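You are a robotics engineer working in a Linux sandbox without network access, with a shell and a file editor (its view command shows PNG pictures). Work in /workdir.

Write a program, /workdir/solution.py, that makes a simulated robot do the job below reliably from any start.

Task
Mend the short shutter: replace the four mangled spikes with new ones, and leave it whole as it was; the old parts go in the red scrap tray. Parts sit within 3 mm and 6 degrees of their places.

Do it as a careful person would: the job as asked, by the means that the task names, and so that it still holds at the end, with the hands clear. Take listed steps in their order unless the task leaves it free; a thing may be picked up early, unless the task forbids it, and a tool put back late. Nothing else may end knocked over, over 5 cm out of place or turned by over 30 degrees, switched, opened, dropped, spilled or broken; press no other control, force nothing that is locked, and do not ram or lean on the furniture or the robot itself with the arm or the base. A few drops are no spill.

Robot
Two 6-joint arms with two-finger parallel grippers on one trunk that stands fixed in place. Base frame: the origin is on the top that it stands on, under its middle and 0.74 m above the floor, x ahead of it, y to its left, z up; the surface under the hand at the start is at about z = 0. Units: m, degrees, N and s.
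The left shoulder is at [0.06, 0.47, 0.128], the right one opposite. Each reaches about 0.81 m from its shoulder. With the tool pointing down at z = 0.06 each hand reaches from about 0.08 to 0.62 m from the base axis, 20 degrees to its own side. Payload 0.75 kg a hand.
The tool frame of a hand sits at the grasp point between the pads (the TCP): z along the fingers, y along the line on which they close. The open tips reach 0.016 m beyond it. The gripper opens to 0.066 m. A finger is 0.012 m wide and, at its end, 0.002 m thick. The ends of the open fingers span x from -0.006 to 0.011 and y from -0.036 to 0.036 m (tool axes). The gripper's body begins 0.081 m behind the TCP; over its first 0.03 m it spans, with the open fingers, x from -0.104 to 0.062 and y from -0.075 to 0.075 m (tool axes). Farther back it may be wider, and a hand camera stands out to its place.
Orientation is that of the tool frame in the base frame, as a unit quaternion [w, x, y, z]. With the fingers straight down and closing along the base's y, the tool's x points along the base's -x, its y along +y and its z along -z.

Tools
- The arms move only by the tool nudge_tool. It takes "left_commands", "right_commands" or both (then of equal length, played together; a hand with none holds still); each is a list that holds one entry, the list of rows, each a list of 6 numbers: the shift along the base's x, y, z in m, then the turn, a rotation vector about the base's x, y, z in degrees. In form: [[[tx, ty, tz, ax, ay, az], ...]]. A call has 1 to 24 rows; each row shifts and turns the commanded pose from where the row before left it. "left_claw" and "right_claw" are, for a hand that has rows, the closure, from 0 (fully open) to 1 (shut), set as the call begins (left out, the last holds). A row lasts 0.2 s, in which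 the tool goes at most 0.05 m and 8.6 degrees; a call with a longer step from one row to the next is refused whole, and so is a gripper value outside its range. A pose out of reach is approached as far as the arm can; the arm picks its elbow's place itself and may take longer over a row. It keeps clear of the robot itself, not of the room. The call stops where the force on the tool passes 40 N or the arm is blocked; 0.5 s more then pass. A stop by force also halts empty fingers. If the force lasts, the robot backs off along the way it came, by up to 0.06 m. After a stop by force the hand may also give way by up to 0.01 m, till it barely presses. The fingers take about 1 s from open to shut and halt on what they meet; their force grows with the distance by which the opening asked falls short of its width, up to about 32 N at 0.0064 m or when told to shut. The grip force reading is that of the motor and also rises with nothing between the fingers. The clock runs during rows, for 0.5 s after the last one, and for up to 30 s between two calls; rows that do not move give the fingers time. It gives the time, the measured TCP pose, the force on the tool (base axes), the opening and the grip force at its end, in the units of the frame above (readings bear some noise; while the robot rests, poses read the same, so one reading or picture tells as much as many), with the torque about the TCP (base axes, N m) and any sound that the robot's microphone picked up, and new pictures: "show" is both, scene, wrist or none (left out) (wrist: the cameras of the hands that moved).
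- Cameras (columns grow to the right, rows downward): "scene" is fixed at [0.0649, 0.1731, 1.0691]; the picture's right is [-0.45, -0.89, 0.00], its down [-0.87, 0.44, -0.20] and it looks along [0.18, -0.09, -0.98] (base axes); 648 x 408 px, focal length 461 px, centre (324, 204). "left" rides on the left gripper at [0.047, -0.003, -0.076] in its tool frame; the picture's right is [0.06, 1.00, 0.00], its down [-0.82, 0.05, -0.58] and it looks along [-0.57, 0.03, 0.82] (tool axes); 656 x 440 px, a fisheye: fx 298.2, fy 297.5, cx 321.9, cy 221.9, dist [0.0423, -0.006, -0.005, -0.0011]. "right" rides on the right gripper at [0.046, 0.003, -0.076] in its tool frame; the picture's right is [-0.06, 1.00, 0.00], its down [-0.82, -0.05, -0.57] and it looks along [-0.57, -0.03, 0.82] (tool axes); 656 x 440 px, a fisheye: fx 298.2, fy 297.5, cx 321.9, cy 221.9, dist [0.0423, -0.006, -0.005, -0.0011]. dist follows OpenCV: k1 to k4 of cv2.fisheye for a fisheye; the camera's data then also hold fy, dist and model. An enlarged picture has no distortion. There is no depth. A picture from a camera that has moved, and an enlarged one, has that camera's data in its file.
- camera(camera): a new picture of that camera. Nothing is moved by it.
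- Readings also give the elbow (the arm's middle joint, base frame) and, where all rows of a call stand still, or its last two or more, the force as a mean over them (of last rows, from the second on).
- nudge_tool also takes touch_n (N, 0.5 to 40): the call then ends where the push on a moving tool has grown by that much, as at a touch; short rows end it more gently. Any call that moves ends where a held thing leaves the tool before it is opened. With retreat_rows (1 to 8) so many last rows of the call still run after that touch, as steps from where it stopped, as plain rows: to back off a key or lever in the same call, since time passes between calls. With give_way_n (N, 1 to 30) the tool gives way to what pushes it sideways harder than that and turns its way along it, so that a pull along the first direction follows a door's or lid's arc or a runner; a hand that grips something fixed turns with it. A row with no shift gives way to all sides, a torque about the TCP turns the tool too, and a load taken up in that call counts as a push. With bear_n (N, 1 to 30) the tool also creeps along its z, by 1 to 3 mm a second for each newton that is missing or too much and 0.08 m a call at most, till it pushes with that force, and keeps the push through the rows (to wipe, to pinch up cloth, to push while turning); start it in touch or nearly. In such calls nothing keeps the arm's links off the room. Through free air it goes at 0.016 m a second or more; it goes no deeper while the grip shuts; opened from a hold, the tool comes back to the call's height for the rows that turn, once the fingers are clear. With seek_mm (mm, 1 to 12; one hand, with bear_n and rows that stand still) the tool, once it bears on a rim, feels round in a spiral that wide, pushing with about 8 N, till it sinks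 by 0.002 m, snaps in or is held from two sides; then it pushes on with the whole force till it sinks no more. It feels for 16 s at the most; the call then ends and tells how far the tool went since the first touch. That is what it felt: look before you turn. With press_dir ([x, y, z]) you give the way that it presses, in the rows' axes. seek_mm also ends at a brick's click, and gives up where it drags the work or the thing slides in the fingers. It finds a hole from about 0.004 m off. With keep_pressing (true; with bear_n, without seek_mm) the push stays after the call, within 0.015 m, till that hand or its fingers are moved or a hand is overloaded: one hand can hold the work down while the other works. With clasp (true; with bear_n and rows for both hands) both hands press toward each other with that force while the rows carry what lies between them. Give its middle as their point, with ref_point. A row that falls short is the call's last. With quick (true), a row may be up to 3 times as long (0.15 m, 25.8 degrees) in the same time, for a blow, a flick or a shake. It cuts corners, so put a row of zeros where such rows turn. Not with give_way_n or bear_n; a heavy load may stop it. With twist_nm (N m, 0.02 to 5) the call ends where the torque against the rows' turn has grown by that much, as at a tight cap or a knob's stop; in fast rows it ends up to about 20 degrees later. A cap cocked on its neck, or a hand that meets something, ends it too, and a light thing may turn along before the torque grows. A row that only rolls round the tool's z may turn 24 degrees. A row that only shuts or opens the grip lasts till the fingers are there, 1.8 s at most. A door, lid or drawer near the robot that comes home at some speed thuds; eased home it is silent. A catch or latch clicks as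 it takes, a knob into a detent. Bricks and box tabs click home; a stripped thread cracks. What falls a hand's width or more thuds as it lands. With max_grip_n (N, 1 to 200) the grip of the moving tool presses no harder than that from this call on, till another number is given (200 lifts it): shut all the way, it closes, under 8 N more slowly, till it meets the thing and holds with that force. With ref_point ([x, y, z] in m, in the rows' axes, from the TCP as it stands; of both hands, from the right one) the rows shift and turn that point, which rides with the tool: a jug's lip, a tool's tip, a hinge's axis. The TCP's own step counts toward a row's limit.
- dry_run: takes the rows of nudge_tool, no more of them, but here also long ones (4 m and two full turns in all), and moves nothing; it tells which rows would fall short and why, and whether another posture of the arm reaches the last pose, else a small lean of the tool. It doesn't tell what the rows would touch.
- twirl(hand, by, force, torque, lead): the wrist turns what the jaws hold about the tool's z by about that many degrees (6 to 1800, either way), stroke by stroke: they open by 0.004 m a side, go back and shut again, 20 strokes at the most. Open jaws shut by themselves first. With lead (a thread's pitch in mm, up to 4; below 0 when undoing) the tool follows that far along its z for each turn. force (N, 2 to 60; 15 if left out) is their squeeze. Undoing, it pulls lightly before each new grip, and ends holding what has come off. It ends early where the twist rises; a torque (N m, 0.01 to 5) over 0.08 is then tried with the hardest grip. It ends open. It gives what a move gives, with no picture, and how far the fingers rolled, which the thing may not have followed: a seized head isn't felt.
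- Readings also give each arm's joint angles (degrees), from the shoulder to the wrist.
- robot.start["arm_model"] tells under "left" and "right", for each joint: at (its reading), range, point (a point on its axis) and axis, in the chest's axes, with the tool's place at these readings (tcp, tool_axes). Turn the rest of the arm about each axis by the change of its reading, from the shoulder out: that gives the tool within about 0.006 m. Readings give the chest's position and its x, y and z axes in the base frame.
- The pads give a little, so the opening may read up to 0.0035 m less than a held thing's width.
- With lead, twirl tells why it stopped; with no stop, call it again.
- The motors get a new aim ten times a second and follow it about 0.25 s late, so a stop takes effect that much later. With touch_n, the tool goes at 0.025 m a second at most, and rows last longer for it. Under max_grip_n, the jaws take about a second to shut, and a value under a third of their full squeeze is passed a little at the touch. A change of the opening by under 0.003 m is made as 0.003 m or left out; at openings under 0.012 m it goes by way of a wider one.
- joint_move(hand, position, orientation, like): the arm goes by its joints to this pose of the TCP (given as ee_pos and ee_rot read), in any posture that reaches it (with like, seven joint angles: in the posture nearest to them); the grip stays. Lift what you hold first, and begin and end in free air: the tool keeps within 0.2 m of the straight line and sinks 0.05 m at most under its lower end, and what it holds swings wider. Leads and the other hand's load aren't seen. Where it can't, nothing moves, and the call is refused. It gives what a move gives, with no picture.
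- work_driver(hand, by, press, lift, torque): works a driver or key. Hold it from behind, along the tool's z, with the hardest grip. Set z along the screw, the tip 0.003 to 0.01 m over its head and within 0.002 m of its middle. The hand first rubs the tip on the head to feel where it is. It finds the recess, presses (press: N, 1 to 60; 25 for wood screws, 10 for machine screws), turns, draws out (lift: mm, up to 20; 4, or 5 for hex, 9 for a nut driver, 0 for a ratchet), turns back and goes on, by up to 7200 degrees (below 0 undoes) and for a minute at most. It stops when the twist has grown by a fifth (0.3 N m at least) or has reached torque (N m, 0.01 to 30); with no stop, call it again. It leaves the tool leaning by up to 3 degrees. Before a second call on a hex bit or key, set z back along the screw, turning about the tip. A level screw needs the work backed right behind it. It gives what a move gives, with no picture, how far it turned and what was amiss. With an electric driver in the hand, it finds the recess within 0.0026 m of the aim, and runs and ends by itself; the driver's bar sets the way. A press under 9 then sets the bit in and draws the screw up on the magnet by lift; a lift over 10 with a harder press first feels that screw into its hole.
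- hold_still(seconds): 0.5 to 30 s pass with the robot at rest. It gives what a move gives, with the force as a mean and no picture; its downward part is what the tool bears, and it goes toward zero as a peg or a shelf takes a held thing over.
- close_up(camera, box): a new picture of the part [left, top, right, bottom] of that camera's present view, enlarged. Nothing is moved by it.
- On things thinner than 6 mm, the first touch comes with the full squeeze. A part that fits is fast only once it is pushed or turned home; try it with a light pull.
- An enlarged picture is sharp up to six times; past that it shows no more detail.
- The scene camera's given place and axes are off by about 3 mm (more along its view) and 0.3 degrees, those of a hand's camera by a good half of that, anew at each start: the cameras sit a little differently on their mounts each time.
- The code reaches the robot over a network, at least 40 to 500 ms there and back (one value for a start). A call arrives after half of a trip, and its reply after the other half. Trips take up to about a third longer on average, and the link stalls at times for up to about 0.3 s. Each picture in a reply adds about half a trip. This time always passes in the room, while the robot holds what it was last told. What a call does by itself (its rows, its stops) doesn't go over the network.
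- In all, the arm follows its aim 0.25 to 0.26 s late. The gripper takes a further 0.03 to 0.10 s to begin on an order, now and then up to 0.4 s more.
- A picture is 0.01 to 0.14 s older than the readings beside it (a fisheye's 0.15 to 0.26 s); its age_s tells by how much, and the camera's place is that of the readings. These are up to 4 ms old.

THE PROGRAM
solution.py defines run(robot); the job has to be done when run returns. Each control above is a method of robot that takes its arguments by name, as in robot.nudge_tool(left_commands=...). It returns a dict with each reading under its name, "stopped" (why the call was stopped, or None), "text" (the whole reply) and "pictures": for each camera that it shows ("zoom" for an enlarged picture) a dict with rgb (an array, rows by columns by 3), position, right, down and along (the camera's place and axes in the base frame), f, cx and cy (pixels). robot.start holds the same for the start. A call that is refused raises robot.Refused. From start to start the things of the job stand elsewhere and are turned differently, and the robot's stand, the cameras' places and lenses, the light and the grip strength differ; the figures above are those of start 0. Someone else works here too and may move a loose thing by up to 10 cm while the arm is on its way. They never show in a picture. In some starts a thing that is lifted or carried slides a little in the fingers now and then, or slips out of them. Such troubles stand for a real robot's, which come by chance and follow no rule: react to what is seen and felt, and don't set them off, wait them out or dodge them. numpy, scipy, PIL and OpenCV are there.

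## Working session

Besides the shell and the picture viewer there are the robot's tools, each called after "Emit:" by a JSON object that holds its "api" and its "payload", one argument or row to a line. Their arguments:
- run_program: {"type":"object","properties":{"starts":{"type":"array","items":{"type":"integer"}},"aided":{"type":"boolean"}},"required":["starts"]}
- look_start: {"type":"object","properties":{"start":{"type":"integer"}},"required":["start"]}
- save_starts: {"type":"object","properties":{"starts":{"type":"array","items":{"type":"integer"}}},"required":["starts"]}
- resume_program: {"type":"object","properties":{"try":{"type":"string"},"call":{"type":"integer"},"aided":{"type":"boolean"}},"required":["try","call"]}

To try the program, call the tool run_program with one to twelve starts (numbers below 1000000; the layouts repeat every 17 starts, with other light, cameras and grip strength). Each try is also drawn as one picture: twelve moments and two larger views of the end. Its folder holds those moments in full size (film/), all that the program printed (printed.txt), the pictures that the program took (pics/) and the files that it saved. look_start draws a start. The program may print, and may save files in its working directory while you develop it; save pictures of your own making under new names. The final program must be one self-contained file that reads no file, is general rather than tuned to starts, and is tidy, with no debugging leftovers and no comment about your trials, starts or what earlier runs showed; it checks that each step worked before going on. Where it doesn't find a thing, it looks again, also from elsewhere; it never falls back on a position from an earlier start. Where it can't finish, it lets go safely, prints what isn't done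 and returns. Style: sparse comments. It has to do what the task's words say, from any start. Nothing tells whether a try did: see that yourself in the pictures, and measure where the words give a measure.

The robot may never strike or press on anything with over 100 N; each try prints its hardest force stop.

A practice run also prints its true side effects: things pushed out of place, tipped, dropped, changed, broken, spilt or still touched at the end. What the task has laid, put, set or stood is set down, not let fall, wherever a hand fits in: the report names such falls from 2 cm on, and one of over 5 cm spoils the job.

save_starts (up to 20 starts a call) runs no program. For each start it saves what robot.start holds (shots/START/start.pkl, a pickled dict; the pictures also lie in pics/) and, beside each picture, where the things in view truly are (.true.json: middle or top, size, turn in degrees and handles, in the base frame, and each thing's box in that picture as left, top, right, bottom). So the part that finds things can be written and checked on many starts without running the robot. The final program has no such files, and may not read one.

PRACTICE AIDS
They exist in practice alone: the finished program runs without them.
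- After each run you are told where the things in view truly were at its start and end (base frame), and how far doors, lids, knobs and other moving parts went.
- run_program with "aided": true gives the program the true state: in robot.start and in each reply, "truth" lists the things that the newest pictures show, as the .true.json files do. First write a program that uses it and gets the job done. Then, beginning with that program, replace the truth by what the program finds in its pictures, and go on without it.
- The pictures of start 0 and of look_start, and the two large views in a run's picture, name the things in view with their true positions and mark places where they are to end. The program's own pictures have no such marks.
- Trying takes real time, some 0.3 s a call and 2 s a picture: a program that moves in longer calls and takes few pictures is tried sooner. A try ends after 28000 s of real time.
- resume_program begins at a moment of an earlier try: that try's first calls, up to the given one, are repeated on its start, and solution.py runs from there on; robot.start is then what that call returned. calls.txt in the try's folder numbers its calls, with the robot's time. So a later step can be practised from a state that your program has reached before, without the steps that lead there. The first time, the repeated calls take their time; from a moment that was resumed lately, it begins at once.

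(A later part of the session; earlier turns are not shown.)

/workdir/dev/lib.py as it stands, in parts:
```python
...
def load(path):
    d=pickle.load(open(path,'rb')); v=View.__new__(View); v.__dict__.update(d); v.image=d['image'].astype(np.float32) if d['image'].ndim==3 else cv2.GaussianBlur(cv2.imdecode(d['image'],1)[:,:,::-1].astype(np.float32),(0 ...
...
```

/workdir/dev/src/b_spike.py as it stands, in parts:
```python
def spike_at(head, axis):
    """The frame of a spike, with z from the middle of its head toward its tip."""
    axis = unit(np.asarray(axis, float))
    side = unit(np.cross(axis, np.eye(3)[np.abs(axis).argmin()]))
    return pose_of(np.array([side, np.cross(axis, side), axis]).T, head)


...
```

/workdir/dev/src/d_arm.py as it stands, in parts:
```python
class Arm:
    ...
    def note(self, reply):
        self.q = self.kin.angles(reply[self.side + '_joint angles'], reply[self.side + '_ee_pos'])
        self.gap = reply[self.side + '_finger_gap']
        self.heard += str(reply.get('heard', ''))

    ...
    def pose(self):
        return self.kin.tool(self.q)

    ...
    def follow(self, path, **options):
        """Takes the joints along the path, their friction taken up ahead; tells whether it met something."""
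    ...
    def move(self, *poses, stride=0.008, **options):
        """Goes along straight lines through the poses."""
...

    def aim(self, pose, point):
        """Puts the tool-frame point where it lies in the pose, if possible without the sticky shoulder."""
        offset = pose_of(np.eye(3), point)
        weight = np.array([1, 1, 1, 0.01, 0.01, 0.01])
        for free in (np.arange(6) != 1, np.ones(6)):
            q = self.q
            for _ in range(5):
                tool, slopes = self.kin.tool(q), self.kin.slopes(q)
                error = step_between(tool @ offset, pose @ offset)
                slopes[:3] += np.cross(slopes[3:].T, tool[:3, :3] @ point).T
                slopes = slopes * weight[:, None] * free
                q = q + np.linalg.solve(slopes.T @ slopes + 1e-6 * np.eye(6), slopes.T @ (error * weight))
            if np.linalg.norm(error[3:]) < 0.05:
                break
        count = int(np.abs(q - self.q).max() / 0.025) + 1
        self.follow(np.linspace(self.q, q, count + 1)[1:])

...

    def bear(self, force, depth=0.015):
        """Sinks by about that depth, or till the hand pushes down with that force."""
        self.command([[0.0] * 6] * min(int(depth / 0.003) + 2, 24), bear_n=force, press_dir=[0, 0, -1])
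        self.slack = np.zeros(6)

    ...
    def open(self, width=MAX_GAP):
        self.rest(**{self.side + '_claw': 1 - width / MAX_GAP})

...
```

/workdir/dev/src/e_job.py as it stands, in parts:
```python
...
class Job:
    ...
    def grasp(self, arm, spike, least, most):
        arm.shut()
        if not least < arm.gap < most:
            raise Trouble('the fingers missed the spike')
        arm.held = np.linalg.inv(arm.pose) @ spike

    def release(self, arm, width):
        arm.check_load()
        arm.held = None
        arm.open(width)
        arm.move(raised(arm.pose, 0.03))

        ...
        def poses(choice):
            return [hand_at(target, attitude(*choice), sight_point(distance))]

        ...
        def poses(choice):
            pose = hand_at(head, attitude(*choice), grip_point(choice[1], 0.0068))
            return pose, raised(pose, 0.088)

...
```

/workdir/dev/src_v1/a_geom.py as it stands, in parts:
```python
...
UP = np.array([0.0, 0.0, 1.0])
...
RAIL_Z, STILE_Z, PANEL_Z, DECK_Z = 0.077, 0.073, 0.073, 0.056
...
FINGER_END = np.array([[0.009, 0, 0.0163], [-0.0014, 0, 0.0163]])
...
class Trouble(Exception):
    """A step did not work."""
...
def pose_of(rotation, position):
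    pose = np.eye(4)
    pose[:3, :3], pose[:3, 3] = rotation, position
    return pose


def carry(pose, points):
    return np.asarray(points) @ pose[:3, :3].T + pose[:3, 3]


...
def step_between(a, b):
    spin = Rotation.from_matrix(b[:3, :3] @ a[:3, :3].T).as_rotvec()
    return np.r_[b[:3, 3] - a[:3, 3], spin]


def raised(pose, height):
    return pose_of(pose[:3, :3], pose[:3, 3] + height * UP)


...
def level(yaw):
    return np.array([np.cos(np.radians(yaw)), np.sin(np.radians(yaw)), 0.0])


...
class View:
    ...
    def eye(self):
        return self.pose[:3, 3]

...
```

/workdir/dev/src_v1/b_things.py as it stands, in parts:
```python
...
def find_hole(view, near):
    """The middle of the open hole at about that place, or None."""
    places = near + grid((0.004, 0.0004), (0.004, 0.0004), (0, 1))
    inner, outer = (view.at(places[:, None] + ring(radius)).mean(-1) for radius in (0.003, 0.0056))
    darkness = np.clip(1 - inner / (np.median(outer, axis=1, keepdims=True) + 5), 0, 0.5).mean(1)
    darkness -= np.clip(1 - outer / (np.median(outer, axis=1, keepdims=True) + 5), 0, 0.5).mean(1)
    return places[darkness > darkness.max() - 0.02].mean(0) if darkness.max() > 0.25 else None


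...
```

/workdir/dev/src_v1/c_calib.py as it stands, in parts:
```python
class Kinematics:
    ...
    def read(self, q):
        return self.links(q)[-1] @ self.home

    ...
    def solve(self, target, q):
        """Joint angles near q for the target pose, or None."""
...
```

```bash
cd /workdir/dev && cat src/e_job.py dbg.py lib.py build.sh summ.sh
```

```text
def grip_point(lean, depth):
    """The point between the pads that lies depth above the fingers' lowest corner at that lean."""
    a = np.radians(lean)
    return np.array([0.0045, 0, FINGER_END[0, 2] - (depth - 0.0045 * np.sin(a)) / np.cos(a)])


def sight_point(distance):
    """The tool-frame point that the hand's camera sees clear of the fingers at that distance."""
    return np.array([0.047 - 0.16 * distance, 0, distance - 0.076])


def upright(held, hole, yaw, height):
    """The pose that holds the spike upright with its tip that high over the hole."""
    rotation = attitude(yaw, swing_of(held))
    rotation = turn(np.cross(rotation @ held[:3, 2], -UP)) @ rotation
    return hand_at(hole + height * UP, rotation, carry(held, TIP * UP))


def lowering(held, tip, yaw, share):
    """Poses that keep the tip on the ground and, as share goes to 1, lower the head behind it."""
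    rise = np.radians(np.interp(share, (0, 1), (min(45 + swing_of(held), 80), 5.5)))
    head = tip - (TIP * np.cos(rise) + 0.014 * share) * level(yaw) + (0.003 + TIP * np.sin(rise)) * UP
    return hand_at(head, attitude(yaw, 45 - 28 * share), held[:3, 3])


class Job:
    EMPTY_Z, LADEN_Z = 0.155, 0.195
    STOCK_GRIP = np.array([0.004, 0, 0.005])

    def __init__(self, robot):
        self.robot = robot
        self.left, self.right = Arm(robot, 'left'), Arm(robot, 'right')
        self.busy = self.shutter = self.tray = None
        self.stock, self.strays = [], []
        self.seated, self.scrapped = set(), 0

    # Getting about

    def park(self, arm):
        self.go(arm, pose_of(attitude(0, 5), [0.3, -0.5 * arm.sign, 0.28]))

    def use(self, arm):
        if self.busy not in (None, arm):
            self.park(self.busy)
        self.busy = arm

    def go(self, arm, pose):
        arm.travel(pose, self.EMPTY_Z if arm.held is None else self.LADEN_Z)

    def choose(self, arm, choices, poses):
        choice = arm.easiest(choices, poses)
        if choice is None:
            raise Trouble('out of the reach of the %s arm' % arm.side)
        return choice

    def grasp(self, arm, spike, least, most):
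        arm.shut()
        if not least < arm.gap < most:
            raise Trouble('the fingers missed the spike')
        arm.held = np.linalg.inv(arm.pose) @ spike

    def release(self, arm, width):
        arm.check_load()
        arm.held = None
        arm.open(width)
        arm.move(raised(arm.pose, 0.03))

    def persist(self, step, *details):
        """Tries a step a few times, lifting the hand clear after each failure."""
        for left in range(4, -1, -1):
            try:
                return step(*details)
            except (Trouble, self.robot.Refused) as trouble:
                note('TROUBLE', step.__name__, trouble)
                if not left:
                    raise Trouble(trouble)
                self.withdraw(self.busy)

    def withdraw(self, arm):
        if arm.held is None:
            arm.open(0.03)
        height = self.EMPTY_Z if arm.held is None else self.LADEN_Z
        if arm.pose[2, 3] < height:
            arm.rise(height)

    # Looking

    def scene(self):
        picture = self.robot.camera(camera='scene')['pictures']['scene']
        return View(picture, camera_pose(picture))

    def survey(self, arm, target, distance, yaw=None, lean=10):
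        """Looks at the target from that distance, along about that yaw."""
        yaw = arm.bearing(target) if yaw is None else yaw

        def poses(choice):
            return [hand_at(target, attitude(*choice), sight_point(distance))]

        choices = [((yaw + d, tilt), (d / 40) ** 2 + ((tilt - lean) / 25) ** 2)
                   for d in range(-120, 121, 20) for tilt in range(0, 41, 10)]
        self.go(arm, *poses(self.choose(arm, choices, poses)))
        return arm.look(self.shutter)

    def prepare(self):
        for arm in (self.left, self.right):
            mount = fit_fingers(View(self.robot.start['pictures'][arm.side], arm.kin.mount), arm.gap)
            arm.kin.mount = arm.kin.mount if mount is None else mount
        for arm in sorted((self.left, self.right), key=lambda arm: abs(arm.pose[1, 3])):
            self.park(arm)
        view = self.scene()
        self.shutter, self.tray, self.stock = find_shutter(view), find_tray(view), find_stock(view)
        if self.shutter is None:
            raise Trouble('the shutter was not found')
        for arm in (self.left, self.right):
            self.calibrate(arm)

    def calibrate(self, arm):
        self.use(arm)
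        side, good = -arm.sign, 0
        for x, y, distance, turned, lean in ((-0.03, 0.15, 0.26, 0, 5), (-0.08, 0.1, 0.2, 30, 10), (0.03, 0.07, 0.21, -30, 25),
                                             (0.0, 0.1, 0.3, 0, 10), (0.05, 0.15, 0.24, 20, 10), (-0.06, 0.16, 0.2, -30, 20)):
            target = carry(self.shutter, [x, side * y, RAIL_Z])
            good += self.survey(arm, target, distance, arm.bearing(target) + side * turned, lean).anchored
            if good == 3:
                return
        raise Trouble('the %s hand does not make out the shutter' % arm.side)

    def hole(self, corner):
        return carry(self.shutter, [*(HOLES * corner), RAIL_Z])

    # Old spikes

    def pull(self, arm, corner, least_lean=0):
        """Draws the spike out of that hole by its head; tells whether there was one."""
        self.use(arm)
        hole = self.hole(corner)
        head = np.r_[hole[:2], SEATED_Z]

        def poses(choice):
            pose = hand_at(head, attitude(*choice), grip_point(choice[1], 0.0068))
            return pose, raised(pose, 0.088)

        choices = [((arm.bearing(hole) + d, lean), lean / 20 + abs(d) / 30)
                   for d in (0, -25, 25) for lean in range(least_lean, 41, 5)]
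        yaw, lean = self.choose(arm, choices, poses)
        pose, point = poses((yaw, lean))[0], grip_point(lean, 0.0068)
        arm.open(0.034)
        self.go(arm, raised(pose, 0.04))
        view = arm.zoom(arm.look(self.shutter), [head], 50)
        if find_hole(view, hole) is not None:
            return False
        spike, share = fit_spike(view, spike_at(head, -UP), sway=0.001)
        note('seated', 1000 * (spike[:3, 3] - head), share, yaw, lean)
        arm.approach(pose, point, (0.022, 0.011, 0.004))
        arm.bear(2)
        self.grasp(arm, spike_at(head, -UP), 0.015, 0.021)
        try:
            arm.move(raised(pose, 0.04), stride=0.003)
            if arm.pose[2, 3] < pose[2, 3] + 0.015:
                raise Trouble('the spike does not come out')
        except Trouble:
            arm.held = None
            raise
        arm.move(raised(pose, 0.088))
        return True

    def lay(self, arm, tip, yaw):
        """Lays the spike that hangs by its head down flat; it turns in a light grip."""
        poses = [lowering(arm.held, tip, yaw, share) for share in np.linspace(0, 1, 8)]
        self.go(arm, raised(poses[0], 0.03))
        arm.move(raised(poses[0], 0.006))
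        arm.shut(10)
        arm.move(*poses[1:5], stride=0.006)
        arm.move(*poses[5:], stride=0.006)
        arm.approach(poses[-1], arm.held[:3, 3], (0,), 0.01)
        self.release(arm, 0.027)

    def lay_on_panel(self, arm):
        middle = np.clip(0.02 - self.shutter[1, 3], -0.05, 0.05)
        tip = carry(self.shutter, [0, middle - 0.052, PANEL_Z])
        self.lay(arm, tip, heading(-self.shutter[:3, 1]))
        return carry(self.shutter, [0, middle, PANEL_Z])

    def look_at_tray(self):
        arm = self.right
        guesses = [np.array([x, y, 0]) for y in (-0.25, -0.38) for x in (0.35, 0.22, 0.45)]
        for guess in ([] if self.tray is None else [self.tray[:3, 3]]) + guesses:
            for _ in range(3):
                view = self.survey(arm, guess, 0.29, yaw=70)
                tray = find_tray(view)
                if tray is None:
                    break
                self.tray, moved = tray, np.linalg.norm((tray[:3, 3] - guess)[:2])
                if moved < 0.025:
                    return view
                guess = tray[:3, 3]
        raise Trouble('the red tray was not found')

    def scrap(self, arm, flat):
        """Lays the held spike, which hangs by its head or is held flat, in the tray."""
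        view = self.look_at_tray()
        tray, held = self.tray, arm.held
        lean = swing_of(held) % 180 - 90

        def poses(yaw):
            tip = free_lane(view, tray, yaw)
            if not flat:
                return raised(lowering(held, tip, yaw, 0), 0.03), lowering(held, tip, yaw, 1)
            return [hand_at(tip - 0.05 * level(yaw) + 0.008 * UP, attitude(yaw, flat[0]), grip_point(flat[0], 0.0052))]

        choices = [(heading(tray[:3, 0]) + d, (wrapped(d, 180) / 30) ** 2) for d in range(0, 360, 15)]
        yaw = self.choose(arm, choices, poses)
        if flat:
            pose = poses(yaw)[0]
            self.go(arm, raised(pose, 0.05))
            arm.move(raised(pose, 0.02))
            arm.approach(pose, FINGER_END[0], (0.008,), 0.005)
            arm.bear(2)
            self.release(arm, 0.016)
        else:
            self.lay(arm, free_lane(view, tray, yaw), yaw)
        self.scrapped += 1

    def pick_lying(self, arm, near):
        self.use(arm)
        arm.open(0.03)
        view = self.survey(arm, near, 0.19)
        level_z = near[2] + 0.0065
        for middle, way in find_bars(view, near, 0.07, level_z)[:4]:
            spike = fit_lying(arm.zoom(view, [middle - 0.055 * way, middle + 0.055 * way]), middle, way, is_old)
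            if spike is not None:
                break
        else:
            raise Trouble('the lying spike was not found')
        middle = carry(spike, 0.036 * UP)

        def poses(choice):
            pose = hand_at(middle, attitude(*choice), grip_point(choice[1], 0.0052))
            return pose, raised(pose, 0.06)

        choices = [((heading(way) + d, lean), lean / 30) for d in (0, 180) for lean in range(0, 41, 10)]
        yaw, lean = self.choose(arm, choices, poses)
        pose = poses((yaw, lean))[0]
        self.go(arm, raised(pose, 0.04))
        arm.approach(pose, grip_point(lean, 0.0052), (0.022, 0.011, 0.004), 0.002)
        arm.bear(2)
        self.grasp(arm, spike, 0.002, 0.012)
        arm.move(raised(pose, 0.06))
        return lean,

    def remove(self, corner):
        arm = self.left if corner[1] > 0 else self.right
        if not self.persist(self.pull, arm, corner):
            return
        flat = None
        if arm is self.left:
            flat = self.persist(self.pick_lying, self.right, self.lay_on_panel(arm))
        self.scrap(self.right, flat)

    # New spikes

    def lean_for(self, arm, corner):
        """The lean at which the hand best holds a spike for that hole; None if the hole is too far."""
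        hole = self.hole(corner)

        def poses(choice):
            held = spike_at(self.STOCK_GRIP, level(0) * np.tan(np.radians(choice[0])) + UP)
            return [upright(held, hole, choice[1], height) for height in (0.04, -0.065)]

        choices = [((lean, arm.bearing(hole) + d), ((lean - 25) / 50) ** 2 + (d / 60) ** 2)
                   for lean in range(10, 41, 3) for d in (0, -25, 25, -50, 50)]
        choice = arm.easiest(choices, poses, 0.6)
        return choice and choice[0]

    def stock_places(self):
        """Where new spikes may stand: as last seen, then as the scene's camera and the hand's see them."""
        yield self.stock
        self.park(self.left)
        yield find_stock(self.scene())
        for x, y in ((0.33, 0.4), (0.33, 0.52), (0.33, 0.3), (0.48, 0.4), (0.2, 0.3)):
            yield find_stock(self.survey(self.left, np.array([x, y, STOCK_Z]), 0.24, yaw=-70))

    def fetch(self, lean):
        """Takes a new spike out of the block by its head."""
        arm = self.left
        self.use(arm)
        arm.open(0.04)

        def poses(choice):
            pose = hand_at(choice[0], attitude(choice[1], lean), self.STOCK_GRIP)
            return pose, raised(pose, 0.1)

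        for heads in self.stock_places():
            self.stock = list(heads)
            for _ in range(6):
                choices = [((head, arm.bearing(head) + d), (d / 90) ** 2 - head[0])
                           for head in self.stock for d in range(-120, 121, 20)]
                choice = arm.easiest(choices, poses)
                if choice is None:
                    break
                head, yaw = choice
                self.go(arm, raised(poses(choice)[0], 0.04))
                view = arm.look(self.shutter)
                seen = find_stock(view)
                self.stock = [h for h in self.stock if np.linalg.norm(h - head) > 0.025]
                head = min(seen + [head + UP], key=lambda h: np.linalg.norm(h - choice[0]))
                if np.linalg.norm(head - choice[0]) > 0.02:
                    self.stock = seen or self.stock
                    continue
                spike = fit_standing(arm.zoom(view, [head, head - 0.045 * UP], 40), head)
                if spike is not None:
                    pose = poses((spike[:3, 3], yaw))[0]
                    arm.approach(pose, self.STOCK_GRIP, (0.02, 0.008, 0))
                    self.grasp(arm, spike, 0.015, 0.021)
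                    arm.move(raised(pose, 0.02))
                    arm.move(raised(pose, 0.05))
                    return
        raise Trouble('no new spike was found')

    def measure(self, arm, hole):
        """Finds the held spike in the hand, and the hole under it, in one picture."""
        view, tool = arm.look(self.shutter), arm.pose
        view = arm.zoom(view, [*carry(tool @ arm.held, [-0.012 * UP, (TIP + 0.02) * UP]), hole])
        held, seen = fit_held(view, tool, arm.held), find_hole(view, hole)
        note('hole', None if seen is None else 1000 * (seen - hole))
        if held is None or seen is None:
            raise Trouble('the spike or its hole is not in sight')
        arm.held = held
        return seen

    def insert(self, arm, corner):
        """Guides the held spike down into the hole and lets it go."""
        hole = self.hole(corner)
        yaw = self.choose(arm, [(arm.bearing(hole) + d, (d / 60) ** 2) for d in (0, -25, 25, -50, 50)],
                          lambda yaw: [upright(arm.held, hole, yaw, height) for height in (0.03, -0.065)])
        aside = 0.012 * level(yaw + 90) * np.sign(level(yaw + 90) @ (self.shutter[:3, 3] - hole))
        self.go(arm, upright(arm.held, hole + aside, yaw, 0.03))
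        for _ in range(3):
            hole = self.measure(arm, hole)
            if angle_between(arm.pose[:3, :3] @ arm.held[:3, 2], -UP) < 6:
                break
            arm.move(upright(arm.held, hole + aside, yaw, 0.03))
        pose, tip = upright(arm.held, hole, yaw, 0), carry(arm.held, TIP * UP)
        arm.aim(raised(pose, np.clip(carry(arm.pose, tip)[2] - RAIL_Z - 0.004, 0.014, 0.03)), tip)
        arm.approach(pose, tip, (0.013, 0.006))
        arm.aim(raised(pose, -0.006), tip)
        note('entry', 1000 * (carry(arm.pose, tip) - hole))
        for force in (4, 8):
            arm.bear(force, carry(arm.pose, tip)[2] - RAIL_Z + 0.07)
            note('depth', 1000 * (carry(arm.pose, tip) - hole))
            if carry(arm.pose, tip)[2] < RAIL_Z - 0.056:
                return self.release(arm, 0.03)
        raise Trouble('the spike does not go in')

    def press(self, arm, corner):
        """Presses the spike home with the shut fingers, till it snaps in."""
        self.use(arm)
        hole = self.hole(corner)
        top = np.r_[hole[:2], SEATED_Z + HEAD_HALF]

        def poses(choice):
            pose = hand_at(top, attitude(*choice), FINGER_END[0] - [0.001 if choice[1] else 0.005, 0, 0])
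            return pose, raised(pose, 0.04)

        choices = [((arm.bearing(hole) + d, lean), lean / 20 + abs(d) / 30) for d in (0, -25, 25) for lean in range(0, 41, 5)]
        pose = poses(self.choose(arm, choices, poses))[0]
        arm.shut()
        self.go(arm, raised(pose, 0.04))
        view = arm.zoom(arm.look(self.shutter), [top], 50)
        if find_hole(view, hole) is not None:
            raise Trouble('the hole is empty')
        arm.approach(pose, FINGER_END[0], (0.025, 0.014), 0.002)
        arm.heard = ''
        for force in (8, 16, 26):
            arm.bear(force, 0.018)
            if 'snap' in arm.heard:
                break
        height = arm.pose[2, 3] - pose[2, 3]
        note('pressed', force, arm.heard, 1000 * height)
        arm.move(raised(pose, 0.04))
        if 'snap' not in arm.heard and abs(height) > 0.003:
            raise Trouble('the spike does not go home')
        self.seated.add(corner)

    def fill(self, corner):
        self.persist(self.fetch, self.lean_for(self.left, corner) or 40)
        self.persist(self.insert, self.left, corner)

    def mend(self):
        near, far = (-1, -1), (1, -1)
        self.prepare()
        self.remove(near)
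        self.fill(near)
        self.remove(far)
        if self.lean_for(self.left, far) is None:
            self.persist(self.pull, self.right, near, 25)
            self.persist(self.insert, self.right, far)
            self.fill(near)
        else:
            self.fill(far)
        for corner in (far, near):
            self.persist(self.press, self.right, corner)
        for corner in ((1, 1), (-1, 1)):
            self.remove(corner)
            self.fill(corner)
            self.persist(self.press, self.left, corner)


def run(robot):
    job = Job(robot)
    try:
        job.mend()
    except (Trouble, robot.Refused) as trouble:
        print('Not finished:', trouble)
    if job.busy is not None:
        job.withdraw(job.busy)
        job.park(job.busy)


import pickle, time, traceback
np.set_printoptions(precision=2, suppress=True, linewidth=200)
_U = np.r_[[1000] * 3, [57.3] * 3]
_log = open('log.txt', 'w')
_n = [0, 0]
def note(*a):
    print(*[('%.2f' % x) if isinstance(x, (float, np.floating)) else x for x in a], file=_log, flush=True)
def save(name, view, **more):
    pickle.dump(dict(pose=view.pose, image=view.raw, focal=view.focal, middle=view.middle, size=view.size, fisheye=view.fisheye, **more), open(name + '.pkl', 'wb'))
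_vi = View.__init__
def vi(self, picture, pose):
    _vi(self, picture, pose); self.raw = cv2.imencode('.jpg', np.asarray(picture['rgb'], np.uint8)[:, :, ::-1], [1, 97])[1]
View.__init__ = vi
_cmd = Arm.command
def command(self, rows, **o):
    real = self.robot
    class Spy:
        def nudge_tool(_, **k):
            r = real.nudge_tool(**k); _n[0] += 1
            self.note(r); self.heard = self.heard[:len(self.heard) - len(str(r.get('heard', '')))]
            P = self.pose
            note('   ', _n[0], self.side[0], 't', r['time_s'], 'n', len(rows), 'p', (1000 * P[:3, 3]).round(1), 'yaw %.0f ln %.1f' % (heading(P[:3, 1]) - 90, angle_between(P[:3, 2], -UP)), 'F', r[self.side + '_wrist_force'], 'g', self.gap,
                 'HEARD ' + str(r['heard']) if 'heard' in r else '', 'STOP ' + r['stopped'][:110] if r['stopped'] else '', 'SHORT ' + ' '.join(l for l in r['text'].split('\n') if 'short' in l and 'shutter' not in l)[:200] if any('short' in l and 'shutter' not in l for l in r['text'].split('\n')) else '')
            if 'truth' in r and o.get('show'): note('    truth', [(t['name'][0], t['centre'], t.get('tilt')) for t in r['truth'] if t['name'].endswith(' spike') and (t.get('tilt', 0) > 2 or t['centre'][2] > 0.0465)])
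            return r
    self.robot = Spy()
    try: return _cmd(self, rows, **o)
    finally: self.robot = real
Arm.command = command
def _pic(kind, v, **more):
    _n[1] += 1; name = 'v%03d_%s' % (_n[1], kind); save(name, v, **more); return name
_look, _zoom, _scene = Arm.look, Arm.zoom, Job.scene
def look(self, sh):
    v = _look(self, sh); r = self.kin.report
    note('  look', _pic(self.side[0], v, tool=self.pose, shutter=sh, held=self.held), v.anchored, r[0], r[1], r[2] * _U, r[3]); return v
def zoom(self, *a):
    v = _zoom(self, *a); _n[0] += 1; note('  zoom', _pic('z', v, tool=self.pose, held=self.held)); return v
def scene(self):
    v = _scene(self); _n[0] += 1; note('  scene', _pic('s', v)); return v
Arm.look, Arm.zoom, Job.scene = look, zoom, scene
def _wrap(name):
    f = getattr(Job, name)
    def g(self, *a, **k):
        note('==', name, *[x.side if isinstance(x, Arm) else x for x in a if not isinstance(x, View) and np.size(x) < 5])
        return f(self, *a, **k)
    g.__name__ = name; setattr(Job, name, g)
for _f in ('calibrate', 'pull', 'lay', 'scrap', 'pick_lying', 'fetch', 'insert', 'press', 'park', 'withdraw', 'gather', 'erect', 'inspect', 'hunt'):
    if hasattr(Job, _f): _wrap(_f)
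import pickle,glob,sys,os
exec(''.join(open(f).read() for f in sorted(glob.glob('/workdir/dev/src/*.py'))))
np.set_printoptions(precision=2,suppress=True,linewidth=170)
def load(path):
    d=pickle.load(open(path,'rb')); v=View.__new__(View); v.__dict__.update(d); v.image=d['image'].astype(np.float32) if d['image'].ndim==3 else cv2.GaussianBlur(cv2.imdecode(d['image'],1)[:,:,::-1].astype(np.float32),(0,0),0.7); return v
def draw(v,pts,img=None,col=(0,255,0),r=1):
    img=np.ascontiguousarray(v.image[:,:,::-1].astype(np.uint8)) if img is None else img
    for p in v.pixels(np.array(pts)).reshape(-1,2):
        if np.all(np.abs(p)<5000): cv2.circle(img,tuple(int(round(c*16)) for c in p),r*12,col,-1,cv2.LINE_AA,4)
    return img
def note(*a): print(*a)
cd /workdir/dev; cat src/*.py dbg.py > ../solution.py; python3 -c "import ast;ast.parse(open('../solution.py').read())"
for d in "$@"; do echo "#### $d"; grep -n -E 'TROUBLE|STOP|SHORT|False|thud|Traceback' /workdir/runs/$d/log.txt | cut -c1-${W:-170} | head -${N:-14}; done
```

```bash
cd /workdir && ls runs | tr '\n' ' '; echo; ls runs/014_start20; python3 - <<'E'
import json
d=json.load(open('/workdir/shots/1/pics/000_scene.true.json')) if __import__('os').path.exists('/workdir/shots/1/pics/000_scene.true.json') else None
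print(type(d))
for t in (d if isinstance(d,list) else d.get('things',d)):
    print(t)
E
```

```text
002_start10 003_start0 004_start0 005_start0 005_start11 006_start0 007_start0 008_start0 009_start0 010_start0 011_start0 012_start0 013_start1 013_start12 013_start2 013_start4 013_start6 013_start9 014_start20 014_start22 014_start24 014_start28 014_start30 014_start31 014_start32 014_start33 
calls.txt
film
film.png
log.txt
pics
printed.txt
solution.py
v001_s.pkl
v002_l.pkl
v003_l.pkl
v004_l.pkl
v005_r.pkl
v006_r.pkl
v007_r.pkl
v008_r.pkl
v009_z.pkl
v010_r.pkl
v011_l.pkl
v012_z.pkl
v013_l.pkl
v014_z.pkl
v015_r.pkl
v016_z.pkl
v017_r.pkl
v018_l.pkl
v019_z.pkl
v020_l.pkl
v021_z.pkl
v022_r.pkl
v023_z.pkl
v024_r.pkl
v025_z.pkl
v026_l.pkl
v027_z.pkl
v028_r.pkl
v029_z.pkl
v030_r.pkl
v031_l.pkl
v032_z.pkl
v033_l.pkl
v034_z.pkl
v035_l.pkl
v036_z.pkl
v037_l.pkl
v038_z.pkl
v039_r.pkl
v040_z.pkl
v041_r.pkl
v042_l.pkl
v043_z.pkl
v044_l.pkl
v045_z.pkl
v046_l.pkl
v047_z.pkl
<class 'dict'>
{'name': 'short shutter', 'centre': [0.348, 0.15, 0.067], 'size': [0.4, 0.22, 0.021], 'yaw': -90.0, 'tilt': 0, 'foot_top_z': [0.056, 0.077], 'box': [184, 127, 376, 239]}
{'name': 'blue spike', 'centre': [0.248, 0.493, 0.045], 'size': [0.019, 0.019, 0.082], 'yaw': -112.0, 'tilt': 2, 'foot_top_z': [0.004, 0.086], 'box': [110, 232, 125, 244]}
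{'name': 'blue spike', 'centre': [0.294, 0.475, 0.045], 'size': [0.019, 0.019, 0.082], 'yaw': -112.0, 'tilt': 2, 'foot_top_z': [0.004, 0.086], 'box': [119, 211, 134, 222]}
{'name': 'blue spike', 'centre': [0.343, 0.456, 0.045], 'size': [0.019, 0.019, 0.082], 'yaw': -112.0, 'tilt': 2, 'foot_top_z': [0.004, 0.086], 'box': [130, 189, 143, 201]}
{'name': 'blue spike', 'centre': [0.393, 0.436, 0.045], 'size': [0.019, 0.019, 0.082], 'yaw': -112.0, 'tilt': 2, 'foot_top_z': [0.004, 0.086], 'box': [140, 168, 152, 179]}
{'name': 'mangled spike', 'centre': [0.258, 0.29, 0.046], 'size': [0.019, 0.019, 0.082], 'yaw': -90.0, 'tilt': 0, 'foot_top_z': [0.005, 0.087], 'box': [208, 220, 218, 229]}
{'name': 'mangled spike', 'centre': [0.438, 0.29, 0.046], 'size': [0.019, 0.019, 0.082], 'yaw': -90.0, 'tilt': 0, 'foot_top_z': [0.005, 0.087], 'box': [206, 141, 216, 150]}
{'name': 'mangled spike', 'centre': [0.258, 0.01, 0.046], 'size': [0.019, 0.019, 0.082], 'yaw': -90.0, 'tilt': 0, 'foot_top_z': [0.005, 0.087], 'box': [342, 209, 351, 218]}
{'name': 'mangled spike', 'centre': [0.438, 0.01, 0.046], 'size': [0.019, 0.019, 0.082], 'yaw': -90.0, 'tilt': 0, 'foot_top_z': [0.005, 0.087], 'box': [334, 131, 343, 140]}
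{'name': 'spike tray', 'top': [0.41, -0.157, 0.004], 'size': [0.119, 0.174], 'yaw': -91.0}
{'name': 'paint tank', 'centre': [0.328, -0.595, 0.071], 'size': [0.184, 0.184, 0.141], 'yaw': -90.0, 'tilt': 0, 'foot_top_z': [0.0, 0.141], 'box': [570, 115, 648, 203]}
{'name': 'thumb nut', 'centre': [0.288, -0.46, 0.008], 'size': [0.028, 0.027, 0.016], 'yaw': -90.0, 'tilt': 0, 'foot_top_z': [0.0, 0.016], 'box': [543, 187, 557, 200]}
{'name': 'tank cover', 'centre': [0.433, -0.375, 0.02], 'size': [0.184, 0.184, 0.04], 'yaw': -90.0, 'tilt': 0, 'foot_top_z': [0.0, 0.04], 'box': [461, 104, 539, 176]}
{'name': 'thumb nut', 'centre': [0.288, -0.402, 0.008], 'size': [0.028, 0.027, 0.016], 'yaw': -90.0, 'tilt': 0, 'foot_top_z': [0.0, 0.016], 'box': [518, 189, 532, 202]}
{'name': 'thumb nut', 'centre': [0.288, -0.344, 0.008], 'size': [0.028, 0.027, 0.016], 'yaw': -90.0, 'tilt': 0, 'foot_top_z': [0.0, 0.016], 'box': [492, 191, 506, 204]}
{'name': 'thumb nut', 'centre': [0.288, -0.286, 0.008], 'size': [0.028, 0.027, 0.016], 'yaw': -90.0, 'tilt': 0, 'foot_top_z': [0.0, 0.016], 'box': [467, 193, 481, 206]}
```

```bash
cd /workdir && sed -n 1,140p runs/014_start20/log.txt | cut -c1-170
```

```text
== park left
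    1 l t 2.10 n 7 p [299.4 500.2 278.9] yaw 0 ln 4.8 F [9.8, 0.8, 7.1] g 0.07   
== park right
    2 r t 4.20 n 7 p [ 300.3 -498.3  280.9] yaw -0 ln 5.2 F [10.5, -0.3, 5.4] g 0.07   
  scene v001_s
== calibrate left
    4 l t 7.90 n 11 p [323.8 249.8 259.2] yaw -40 ln 0.4 F [-9.4, 9.3, -7.8] g 0.07   
    5 l t 8.80 n 1 p [324.  249.7 259.4] yaw -40 ln 0.3 F [-8.3, 7.8, -9.4] g 0.07   
    truth []
  look v002_l True 576 0.99 [ 1.02 -1.33  0.72  1.65 -2.38 -1.81] 1.97
    6 l t 11.50 n 8 p [263.7 204.4 200.6] yaw -22 ln 10.2 F [8.3, -10.0, 4.4] g 0.07   
    7 l t 12.40 n 1 p [263.7 204.5 200.3] yaw -22 ln 10.2 F [8.3, -9.7, 5.2] g 0.07   
    truth []
  look v003_l True 389 0.97 [ 0.59  0.26  0.29 -0.04  0.22  0.06] 1.34
    8 l t 16.40 n 15 p [371.5 200.4 207.6] yaw -73 ln 20.0 F [-9.4, 6.0, -3.5] g 0.07   
    9 l t 17.30 n 1 p [371.9 200.5 207.8] yaw -73 ln 20.1 F [-9.4, 4.4, -2.4] g 0.07   
    truth []
  look v004_l True 471 1.00 [ 0.07  0.25 -1.01 -0.11  0.03  0.1 ] 1.40
== calibrate right
== park left
    10 l t 20.80 n 13 p [300.8 499.3 284.1] yaw -1 ln 5.2 F [0.9, -1.4, -7.6] g 0.07   
    11 r t 25.00 n 17 p [308.7 -73.9 253.2] yaw 58 ln 9.3 F [-8.4, -15.2, -10.4] g 0.07   
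    12 r t 25.90 n 1 p [308.7 -73.7 253.3] yaw 58 ln 9.4 F [-8.6, -14.7, -8.8] g 0.07   
    truth []
  look v005_r True 516 0.98 [-0.81  6.01 -0.48 -0.   -1.88  0.24] 1.15
    13 r t 28.70 n 8 p [261.9  -1.4 200.8] yaw 37 ln 10.2 F [-6.0, -15.3, -5.3] g 0.07   
    14 r t 29.60 n 1 p [262.   -1.  200.9] yaw 37 ln 10.3 F [-5.8, -18.8, -5.8] g 0.07   
    truth []
  look v006_r True 397 0.99 [ 1.06  0.48  0.46 -0.1   0.12 -0.11] 1.02
    15 r t 33.60 n 15 p [378.4 -24.8 192.4] yaw 87 ln 29.3 F [13.6, 15.1, 3.5] g 0.07   
    16 r t 34.50 n 1 p [378.3 -24.9 192.5] yaw 87 ln 29.3 F [12.7, 14.1, 4.0] g 0.07   
    truth []
  look v007_r True 491 1.00 [-0.42 -0.28 -0.8   0.13 -0.13 -0.19] 1.58
== pull right (-1, -1)
    17 r t 36.00 n 1 p [378.2 -25.1 191.6] yaw 87 ln 29.5 F [14.2, 14.7, 3.6] g 0.03   
    18 r t 38.70 n 10 p [260.9 -34.2 143.1] yaw 66 ln 0.9 F [1.7, 1.4, 6.5] g 0.03   
    19 r t 39.60 n 1 p [260.7 -34.3 141.5] yaw 66 ln 0.9 F [1.5, 2.3, 5.7] g 0.03   
    truth []
  look v008_r True 363 0.97 [-0.11 -0.08  0.28 -0.01  0.05 -0.08] 0.73
  zoom v009_z
seated [-0.09  0.26  1.45] 1.00 65.15 0
    21 r t 41.80 n 5 p [262.  -35.5 113.7] yaw 65 ln 1.5 F [1.8, 5.8, 5.1] g 0.03   
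    22 r t 42.90 n 2 p [261.4 -34.1 106.1] yaw 65 ln 2.2 F [2.7, 4.2, 4.3] g 0.03   
    23 r t 44.00 n 2 p [260.4 -35.3  95.8] yaw 66 ln 2.5 F [2.5, 4.0, 5.2] g 0.03   
approached [-1.18 -0.78  2.16] [-2.29  1.02 -0.36] [64.33 24.47 81.15  1.61 72.88 -0.9 ]
    24 r t 46.10 n 7 p [260.4 -35.1  94.8] yaw 66 ln 2.8 F [0.3, -2.0, 1.8] g 0.03   
    25 r t 47.20 n 1 p [260.7 -35.4  94.8] yaw 66 ln 2.7 F [1.7, 0.2, 2.3] g 0.02   
    26 r t 50.50 n 13 p [260.6 -35.1 120.4] yaw 65 ln 1.4 F [-4.5, -9.6, -6.1] g 0.02 HEARD pop  
    27 r t 52.80 n 8 p [263.9 -31.8 183.6] yaw 65 ln 0.2 F [0.5, -0.9, -7.5] g 0.02   
== scrap right None
    28 r t 55.60 n 10 p [ 259.9 -236.5  225.9] yaw 70 ln 11.0 F [7.9, 9.1, 5.6] g 0.02   
    29 r t 56.50 n 1 p [ 259.8 -236.7  225.8] yaw 70 ln 10.9 F [7.4, 9.1, 5.9] g 0.02   
    truth [('m', [0.26, -0.233, 0.178], 11)]
  look v010_r True 193 0.97 [-0.   -0.41  0.63  0.12 -0.1  -0.01] 0.49
== lay right [ 0.33 -0.22  0.  ] 3.00
    30 r t 62.60 n 24 p [ 269.2 -219.3  164.4] yaw 3 ln 46.5 F [-2.4, -0.5, 5.4] g 0.02   
    31 r t 63.70 n 2 p [ 267.6 -219.9  106.5] yaw 3 ln 45.6 F [-1.7, 1.9, 6.3] g 0.02   
    32 r t 65.30 n 4 p [ 269.2 -218.9   80. ] yaw 3 ln 45.0 F [0.0, 3.0, 5.5] g 0.02   
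    33 r t 66.70 n 1 p [ 269.5 -219.1   79.2] yaw 3 ln 44.9 F [-1.3, 1.4, 4.1] g 0.02   
    34 r t 69.90 n 12 p [ 245.2 -218.4   50.6] yaw 3 ln 29.3 F [-5.7, -8.9, 2.4] g 0.02   
    35 r t 72.80 n 10 p [ 234.7 -219.8   27. ] yaw 3 ln 17.0 F [-5.1, -8.0, 2.3] g 0.02   
approached [0.07 0.   1.26] [-0.39 -0.03  0.31] [ 63.48  -0.7  135.4  -22.11  40.01  78.7 ]
    36 r t 74.70 n 1 p [ 235.  -219.7   26.9] yaw 3 ln 17.1 F [0.9, 2.0, 1.2] g 0.03   
    37 r t 76.20 n 4 p [ 234.7 -220.7   55.7] yaw 2 ln 17.0 F [2.0, -0.7, -9.3] g 0.03   
== fetch 25
== park right
    38 r t 80.80 n 19 p [ 301.4 -496.2  279.6] yaw 0 ln 4.3 F [-7.4, 2.1, -8.3] g 0.03   
    39 l t 82.20 n 1 p [299.2 500.4 290.4] yaw -0 ln 6.2 F [-2.2, -0.8, -3.7] g 0.04   
    40 l t 85.10 n 11 p [409.2 371.2 122.1] yaw -36 ln 23.6 F [1.8, 1.0, 6.7] g 0.04   
    41 l t 86.00 n 1 p [408.5 371.1 120.8] yaw -36 ln 23.5 F [2.1, 0.4, 6.3] g 0.04   
    truth [('m', [0.27, -0.221, 0.011], 85)]
  look v011_l True 102 0.96 [ 0.54  1.59 -0.09 -0.01 -0.09  0.02] 1.55
  zoom v012_z
standing [ 3.29 -1.31  0.65] 1.00 1.00
    43 l t 88.40 n 6 p [415.5 370.8 108.6] yaw -35 ln 27.3 F [1.3, 0.5, 6.8] g 0.04   
    44 l t 89.60 n 2 p [415.1 372.1  98.1] yaw -36 ln 25.3 F [-11.4, 0.8, -3.0] g 0.04   
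    45 l t 91.00 n 3 p [414.7 372.1  89.9] yaw -36 ln 26.3 F [2.6, 1.1, 6.3] g 0.04   
approached [0.38 0.31 0.03] [-0.26  1.71 -0.34] [  9.07  -5.01 128.07  20.69  34.78 -37.8 ]
    46 l t 92.20 n 1 p [413.6 371.6  88.5] yaw -35 ln 26.4 F [2.4, -0.2, 7.3] g 0.02   
    47 l t 93.50 n 3 p [415.2 371.5 110.1] yaw -36 ln 24.9 F [0.3, -1.2, -8.7] g 0.02   
    48 l t 95.10 n 4 p [414.2 373.  140.7] yaw -36 ln 25.0 F [0.7, -0.6, -8.5] g 0.02   
== insert left (-1, -1)
    49 l t 99.50 n 18 p [272.6 -34.8 182. ] yaw -69 ln 28.5 F [-3.2, 8.0, -0.3] g 0.02   
    50 l t 100.50 n 1 p [272.1 -35.2 181.9] yaw -69 ln 28.5 F [-3.2, 8.1, 1.2] g 0.02   
    truth [('b', [0.27, -0.036, 0.139], 2), ('m', [0.27, -0.221, 0.011], 85)]
  look v013_l True 165 0.99 [ 0.69  0.54 -0.3  -0.15  0.01  0.02] 1.58
  zoom v014_z
held [2.91 0.44 4.78] 27.41 -3.22 0.96 0.80
hole [-0.   0.2 -0. ]
    52 l t 102.30 n 3 p [259.2 -38.3 178.9] yaw -69 ln 28.2 F [1.0, -2.7, 4.3] g 0.02   
    53 l t 103.20 n 1 p [259.  -38.1 173.8] yaw -69 ln 28.4 F [2.3, -4.4, 5.3] g 0.02   
    54 l t 104.20 n 1 p [258.9 -37.1 168.4] yaw -68 ln 28.3 F [2.4, -5.0, 5.3] g 0.02   
approached [-0.19  0.49  6.82] [ 0.72  0.19 -0.11] [68.79 19.12 80.01 -1.7  53.81  3.3 ]
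    55 l t 105.50 n 3 p [258.1 -36.9 155.6] yaw -69 ln 28.9 F [2.2, -5.5, 7.0] g 0.02   
entry [-0.59 -0.03 -5.9 ]
    56 l t 110.80 n 23 p [258.6 -36.7 103.5] yaw -69 ln 29.5 F [1.6, -2.6, 5.9] g 0.02   
depth [  0.28  -0.65 -58.05]
    57 l t 111.80 n 1 p [257.6 -35.8 100.9] yaw -69 ln 29.5 F [2.0, -2.0, 4.7] g 0.03   
    58 l t 113.30 n 4 p [257.2 -35.5 113.5] yaw -69 ln 27.5 F [-1.3, 0.0, -6.9] g 0.03   
== pull right (1, -1)
== park left
    59 l t 118.50 n 22 p [301.4 497.9 294.5] yaw 0 ln 6.2 F [-7.0, -2.8, -10.4] g 0.03   
    60 r t 119.70 n 1 p [ 303.  -496.8  280.3] yaw 0 ln 4.2 F [2.5, 1.6, 4.9] g 0.03   
    61 r t 124.20 n 19 p [438.4 -38.8 130.3] yaw 49 ln 14.5 F [3.4, 2.0, 5.5] g 0.03   
    62 r t 125.10 n 1 p [438.2 -38.9 129.3] yaw 49 ln 14.4 F [2.4, 2.8, 5.4] g 0.03   
    truth [('b', [0.258, -0.04, 0.047], 0), ('m', [0.27, -0.221, 0.011], 85)]
  look v015_r True 182 0.89 [ 0.71 -0.67 -0.32 -0.01  0.08  0.02] 1.64
  zoom v016_z
seated [0.49 0.05 0.78] 0.92 48.63 15
    64 r t 126.90 n 3 p [439.9 -37.9 113.5] yaw 49 ln 15.2 F [4.2, 4.6, 5.7] g 0.03   
    65 r t 128.20 n 2 p [440.1 -37.1 104.2] yaw 49 ln 15.7 F [4.2, 5.6, 4.2] g 0.03   
    66 r t 129.10 n 1 p [440.7 -37.   99. ] yaw 49 ln 16.1 F [5.2, 5.3, 3.9] g 0.03   
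approached [-0.13  0.61  3.72] [-1.05  0.52 -0.  ] [47.76 35.57 63.16  1.99 66.08 -0.6 ]
    67 r t 131.20 n 7 p [441.  -36.8  95.3] yaw 49 ln 16.5 F [1.0, 2.2, 4.7] g 0.03   
    68 r t 132.50 n 1 p [441.4 -37.3  95.4] yaw 49 ln 16.4 F [-7.3, -7.2, -0.2] g 0.02   
    69 r t 136.10 n 14 p [440.6 -37.9 127.7] yaw 48 ln 14.3 F [-13.5, -14.8, -3.7] g 0.02 HEARD pop  
    70 r t 138.20 n 7 p [442.4 -35.9 182.9] yaw 49 ln 14.9 F [-17.1, -19.8, -8.5] g 0.02   
== scrap right None
    71 r t 141.50 n 13 p [ 261.3 -232.5  223.8] yaw 70 ln 10.5 F [7.0, 10.2, 3.3] g 0.02   
    72 r t 142.40 n 1 p [ 261.2 -232.6  223.7] yaw 70 ln 10.5 F [7.8, 8.9, 3.4] g 0.02   
    truth [('b', [0.258, -0.04, 0.047], 0), ('m', [0.27, -0.221, 0.011], 85), ('m', [0.257, -0.239, 0.174], 4)]
  look v017_r True 195 0.96 [-0.07 -0.22 -0.42  0.02  0.02 -0.01] 0.36
== lay right [ 0.33 -0.22  0.  ] 3.00
    73 r t 148.50 n 24 p [ 283.9 -224.1  143. ] yaw 3 ln 45.8 F [-0.9, 1.3, 5.6] g 0.02   
    74 r t 149.40 n 1 p [ 283.4 -223.8  118.3] yaw 3 ln 45.5 F [-1.1, 1.7, 6.4] g 0.02   
    75 r t 150.90 n 4 p [ 285.7 -221.5   92.8] yaw 3 ln 45.0 F [-1.4, 1.9, 5.4] g 0.02   
    76 r t 151.80 n 1 p [ 285.8 -222.    91.7] yaw 3 ln 44.9 F [-0.9, 0.9, 4.6] g 0.02   
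    77 r t 154.90 n 12 p [ 251.2 -223.1   59.2] yaw 3 ln 29.3 F [-4.7, -6.1, 1.5] g 0.02   
    78 r t 158.20 n 10 p [ 239.  -220.8   30.1] yaw 3 ln 17.5 F [-3.4, -4.5, 10.9] g 0.02   
    79 r t 159.10 n 1 p [ 239.4 -220.6   28.9] yaw 3 ln 17.9 F [9.0, 11.6, 19.8] g 0.02   
approached [3.04 3.71 2.86] [-1.19  0.77 -0.46] [ 62.7   -1.32 135.86 -23.01  38.79  78.1 ]
    80 r t 160.20 n 1 p [ 234.9 -226.5   23. ] yaw 3 ln 17.0 F [1.9, 1.3, 7.5] g 0.03   
    81 r t 161.70 n 4 p [ 233.9 -228.3   49.7] yaw 3 ln 16.6 F [0.4, -0.9, -9.7] g 0.03   
== fetch 37
== park right
    82 r t 166.40 n 19 p [ 300.9 -496.9  282.9] yaw 0 ln 4.3 F [-7.8, 2.1, -8.9] g 0.03   
    83 l t 167.50 n 1 p [303.4 498.9 295.9] yaw 0 ln 6.3 F [2.5, 1.0, 5.9] g 0.04   
    84 l t 171.70 n 17 p [347.4 384.  127.4] yaw 23 ln 37.4 F [-0.3, -2.6, 6.4] g 0.04   
    85 l t 172.60 n 1 p [347.2 384.5 126.3] yaw 23 ln 37.4 F [-0.3, -2.5, 7.1] g 0.04   
    truth [('b', [0.258, -0.04, 0.047], 0), ('m', [0.259, -0.209, 0.011], 85), ('m', [0.28, -0.229, 0.011], 85)]
```

```bash
cd /workdir/dev && cp -r src src_v2 && python3 - <<'E'
import re
def sub(f,a,b):
    s=open(f).read(); assert s.count(a)==1,(f,a,s.count(a)); open(f,'w').write(s.replace(a,b))
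sub('src/b_things.py','darkness.max() > 0.25','darkness.max() > 0.35')
s=open('src/d_arm.py').read()
i,j=s.index('    def aim(self'),s.index('    def bear(self')
s=s[:i]+'''    def aim(self, pose, point, last=None):
        """Puts the tool-frame point where it lies in the pose, and leaves the sticky shoulder be.

        Given the last pose of a descent, the shoulder is first set for that.
        """
        offset = pose_of(np.eye(3), point)
        weight = np.array([1, 1, 1, 0.01, 0.01, 0.01])
        final = None if last is None else self.kin.solve(last, self.q)
        for free in (np.arange(6) != 1, np.ones(6)):
            q = self.q if final is None else np.where(free, self.q, final)
            for _ in range(5):
                tool, slopes = self.kin.tool(q), self.kin.slopes(q)
                error = step_between(tool @ offset, pose @ offset)
                slopes[:3] += np.cross(slopes[3:].T, tool[:3, :3] @ point).T
                slopes = slopes * weight[:, None] * free
                q = q + np.linalg.solve(slopes.T @ slopes + 1e-6 * np.eye(6), slopes.T @ (error * weight))
            if np.linalg.norm(error[3:]) < 0.1:
                break
        count = int(np.abs(q - self.q).max() / 0.025) + 1
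        self.follow(np.linspace(self.q, q, count + 1)[1:])

    def approach(self, pose, point, heights, tolerance=0.0015):
        """Comes down by these heights over the pose, till the tool-frame point is right above its place."""
        def offset():
            return carry(self.pose, point) - carry(pose, point)

        self.aim(raised(pose, min(heights[0], offset()[2] - 0.004)), point, pose)
        for height in heights[1:]:
            if offset()[2] > height + 0.003:
                self.aim(raised(pose, height), point)
        for _ in range(4):
            if np.linalg.norm(offset()[:2]) < tolerance and abs(offset()[2] - heights[-1]) < 0.0035:
                break
            self.aim(raised(pose, np.clip(offset()[2] - 0.001, heights[-1] - 0.002, heights[-1])), point)
        note('approached', 1000 * offset(), np.degrees(step_between(self.pose, pose)[3:]), np.degrees(self.q))

'''+s[j:]
open('src/d_arm.py','w').write(s)

f='src/e_job.py'
sub(f,'''        arm.bear(2)
        self.grasp(arm, spike_at(head, -UP), 0.015, 0.021)
        try:
            arm.move(raised(pose, 0.04), stride=0.003)
            if arm.pose[2, 3] < pose[2, 3] + 0.015:
                raise Trouble('the spike does not come out')
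        except Trouble:
''','''        arm.bear(2, 0.009)
        astray = carry(arm.pose, point) - head
        note('borne', 1000 * astray)
        if abs(astray @ level(yaw)) > 0.0028 or astray[2] > 0.003:
            raise Trouble('the fingers came down beside their place')
        self.grasp(arm, spike_at(head, -UP), 0.015, 0.021)
        try:
            for _ in range(3):
                arm.move(raised(pose, 0.035), stride=0.003)
                if arm.pose[2, 3] > pose[2, 3] + 0.015:
                    break
            else:
                raise Trouble('the spike does not come out')
        except Trouble:
''')
sub(f,'''        arm.move(*poses[5:], stride=0.006)
        arm.approach(poses[-1], arm.held[:3, 3], (0,), 0.01)
''','''        arm.move(poses[5], poses[6], raised(poses[7], 0.006), stride=0.006)
        arm.bear(2, max(arm.pose[2, 3] - poses[7][2, 3], 0))
''')
sub(f,'''        arm.aim(raised(pose, np.clip(carry(arm.pose, tip)[2] - RAIL_Z - 0.004, 0.014, 0.03)), tip)
        arm.approach(pose, tip, (0.013, 0.006))
        arm.aim(raised(pose, -0.006), tip)
        note('entry', 1000 * (carry(arm.pose, tip) - hole))
        for force in (4, 8):
            arm.bear(force, carry(arm.pose, tip)[2] - RAIL_Z + 0.07)
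            note('depth', 1000 * (carry(arm.pose, tip) - hole))
            if carry(arm.pose, tip)[2] < RAIL_Z - 0.056:
                return self.release(arm, 0.03)
        raise Trouble('the spike does not go in')
''','''
        def depth():
            note('depth', 1000 * (carry(arm.pose, tip) - hole))
            return RAIL_Z - carry(arm.pose, tip)[2]

        arm.approach(pose, tip, (0.022, 0.013, 0.006))
        arm.aim(raised(pose, -0.006), tip)
        arm.bear(4, 0.012)
        if depth() < 0.01:
            raise Trouble('the spike missed the hole')
        full = min(carry(pose, FINGER_END)[:, 2].min() - RAIL_Z - 0.004, 0.066)
        for _ in range(6):
            before = depth()
            if before > full - 0.005:
                return self.release(arm, 0.03)
            arm.move(raised(pose, -min(before + 0.022, full)), stride=0.005)
            if depth() < before + 0.001:
                break
        raise Trouble('the spike does not go in')
''')
sub(f,'for force in (8, 16, 26):','for force in (8, 16, 24, 30, 30):')
E
sh build.sh; grep -n "def approach" -A3 src/d_arm.py; grep -n "approach(" src/e_job.py
```

```text
148:    def approach(self, pose, point, heights, tolerance=0.0015):
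149-        """Comes down by these heights over the pose, till the tool-frame point is right above its place."""
150-        def offset():
151-            return carry(self.pose, point) - carry(pose, point)
154:        arm.approach(pose, point, (0.022, 0.011, 0.004))
224:            arm.approach(pose, FINGER_END[0], (0.008,), 0.005)
252:        arm.approach(pose, grip_point(lean, 0.0052), (0.022, 0.011, 0.004), 0.002)
320:                    arm.approach(pose, self.STOCK_GRIP, (0.02, 0.008, 0))
356:        arm.approach(pose, tip, (0.022, 0.013, 0.006))
388:        arm.approach(pose, FINGER_END[0], (0.025, 0.014), 0.002)
```

```bash
cd /workdir/dev && sed -i 's/self.aim(raised(pose, min(heights\[0\], offset()\[2\] - 0.004)), point, pose)/self.aim(raised(pose, np.clip(offset()[2] - 0.004, heights[-1], heights[0])), point, pose)/' src/d_arm.py && sh build.sh
```

```text
(no output)
```

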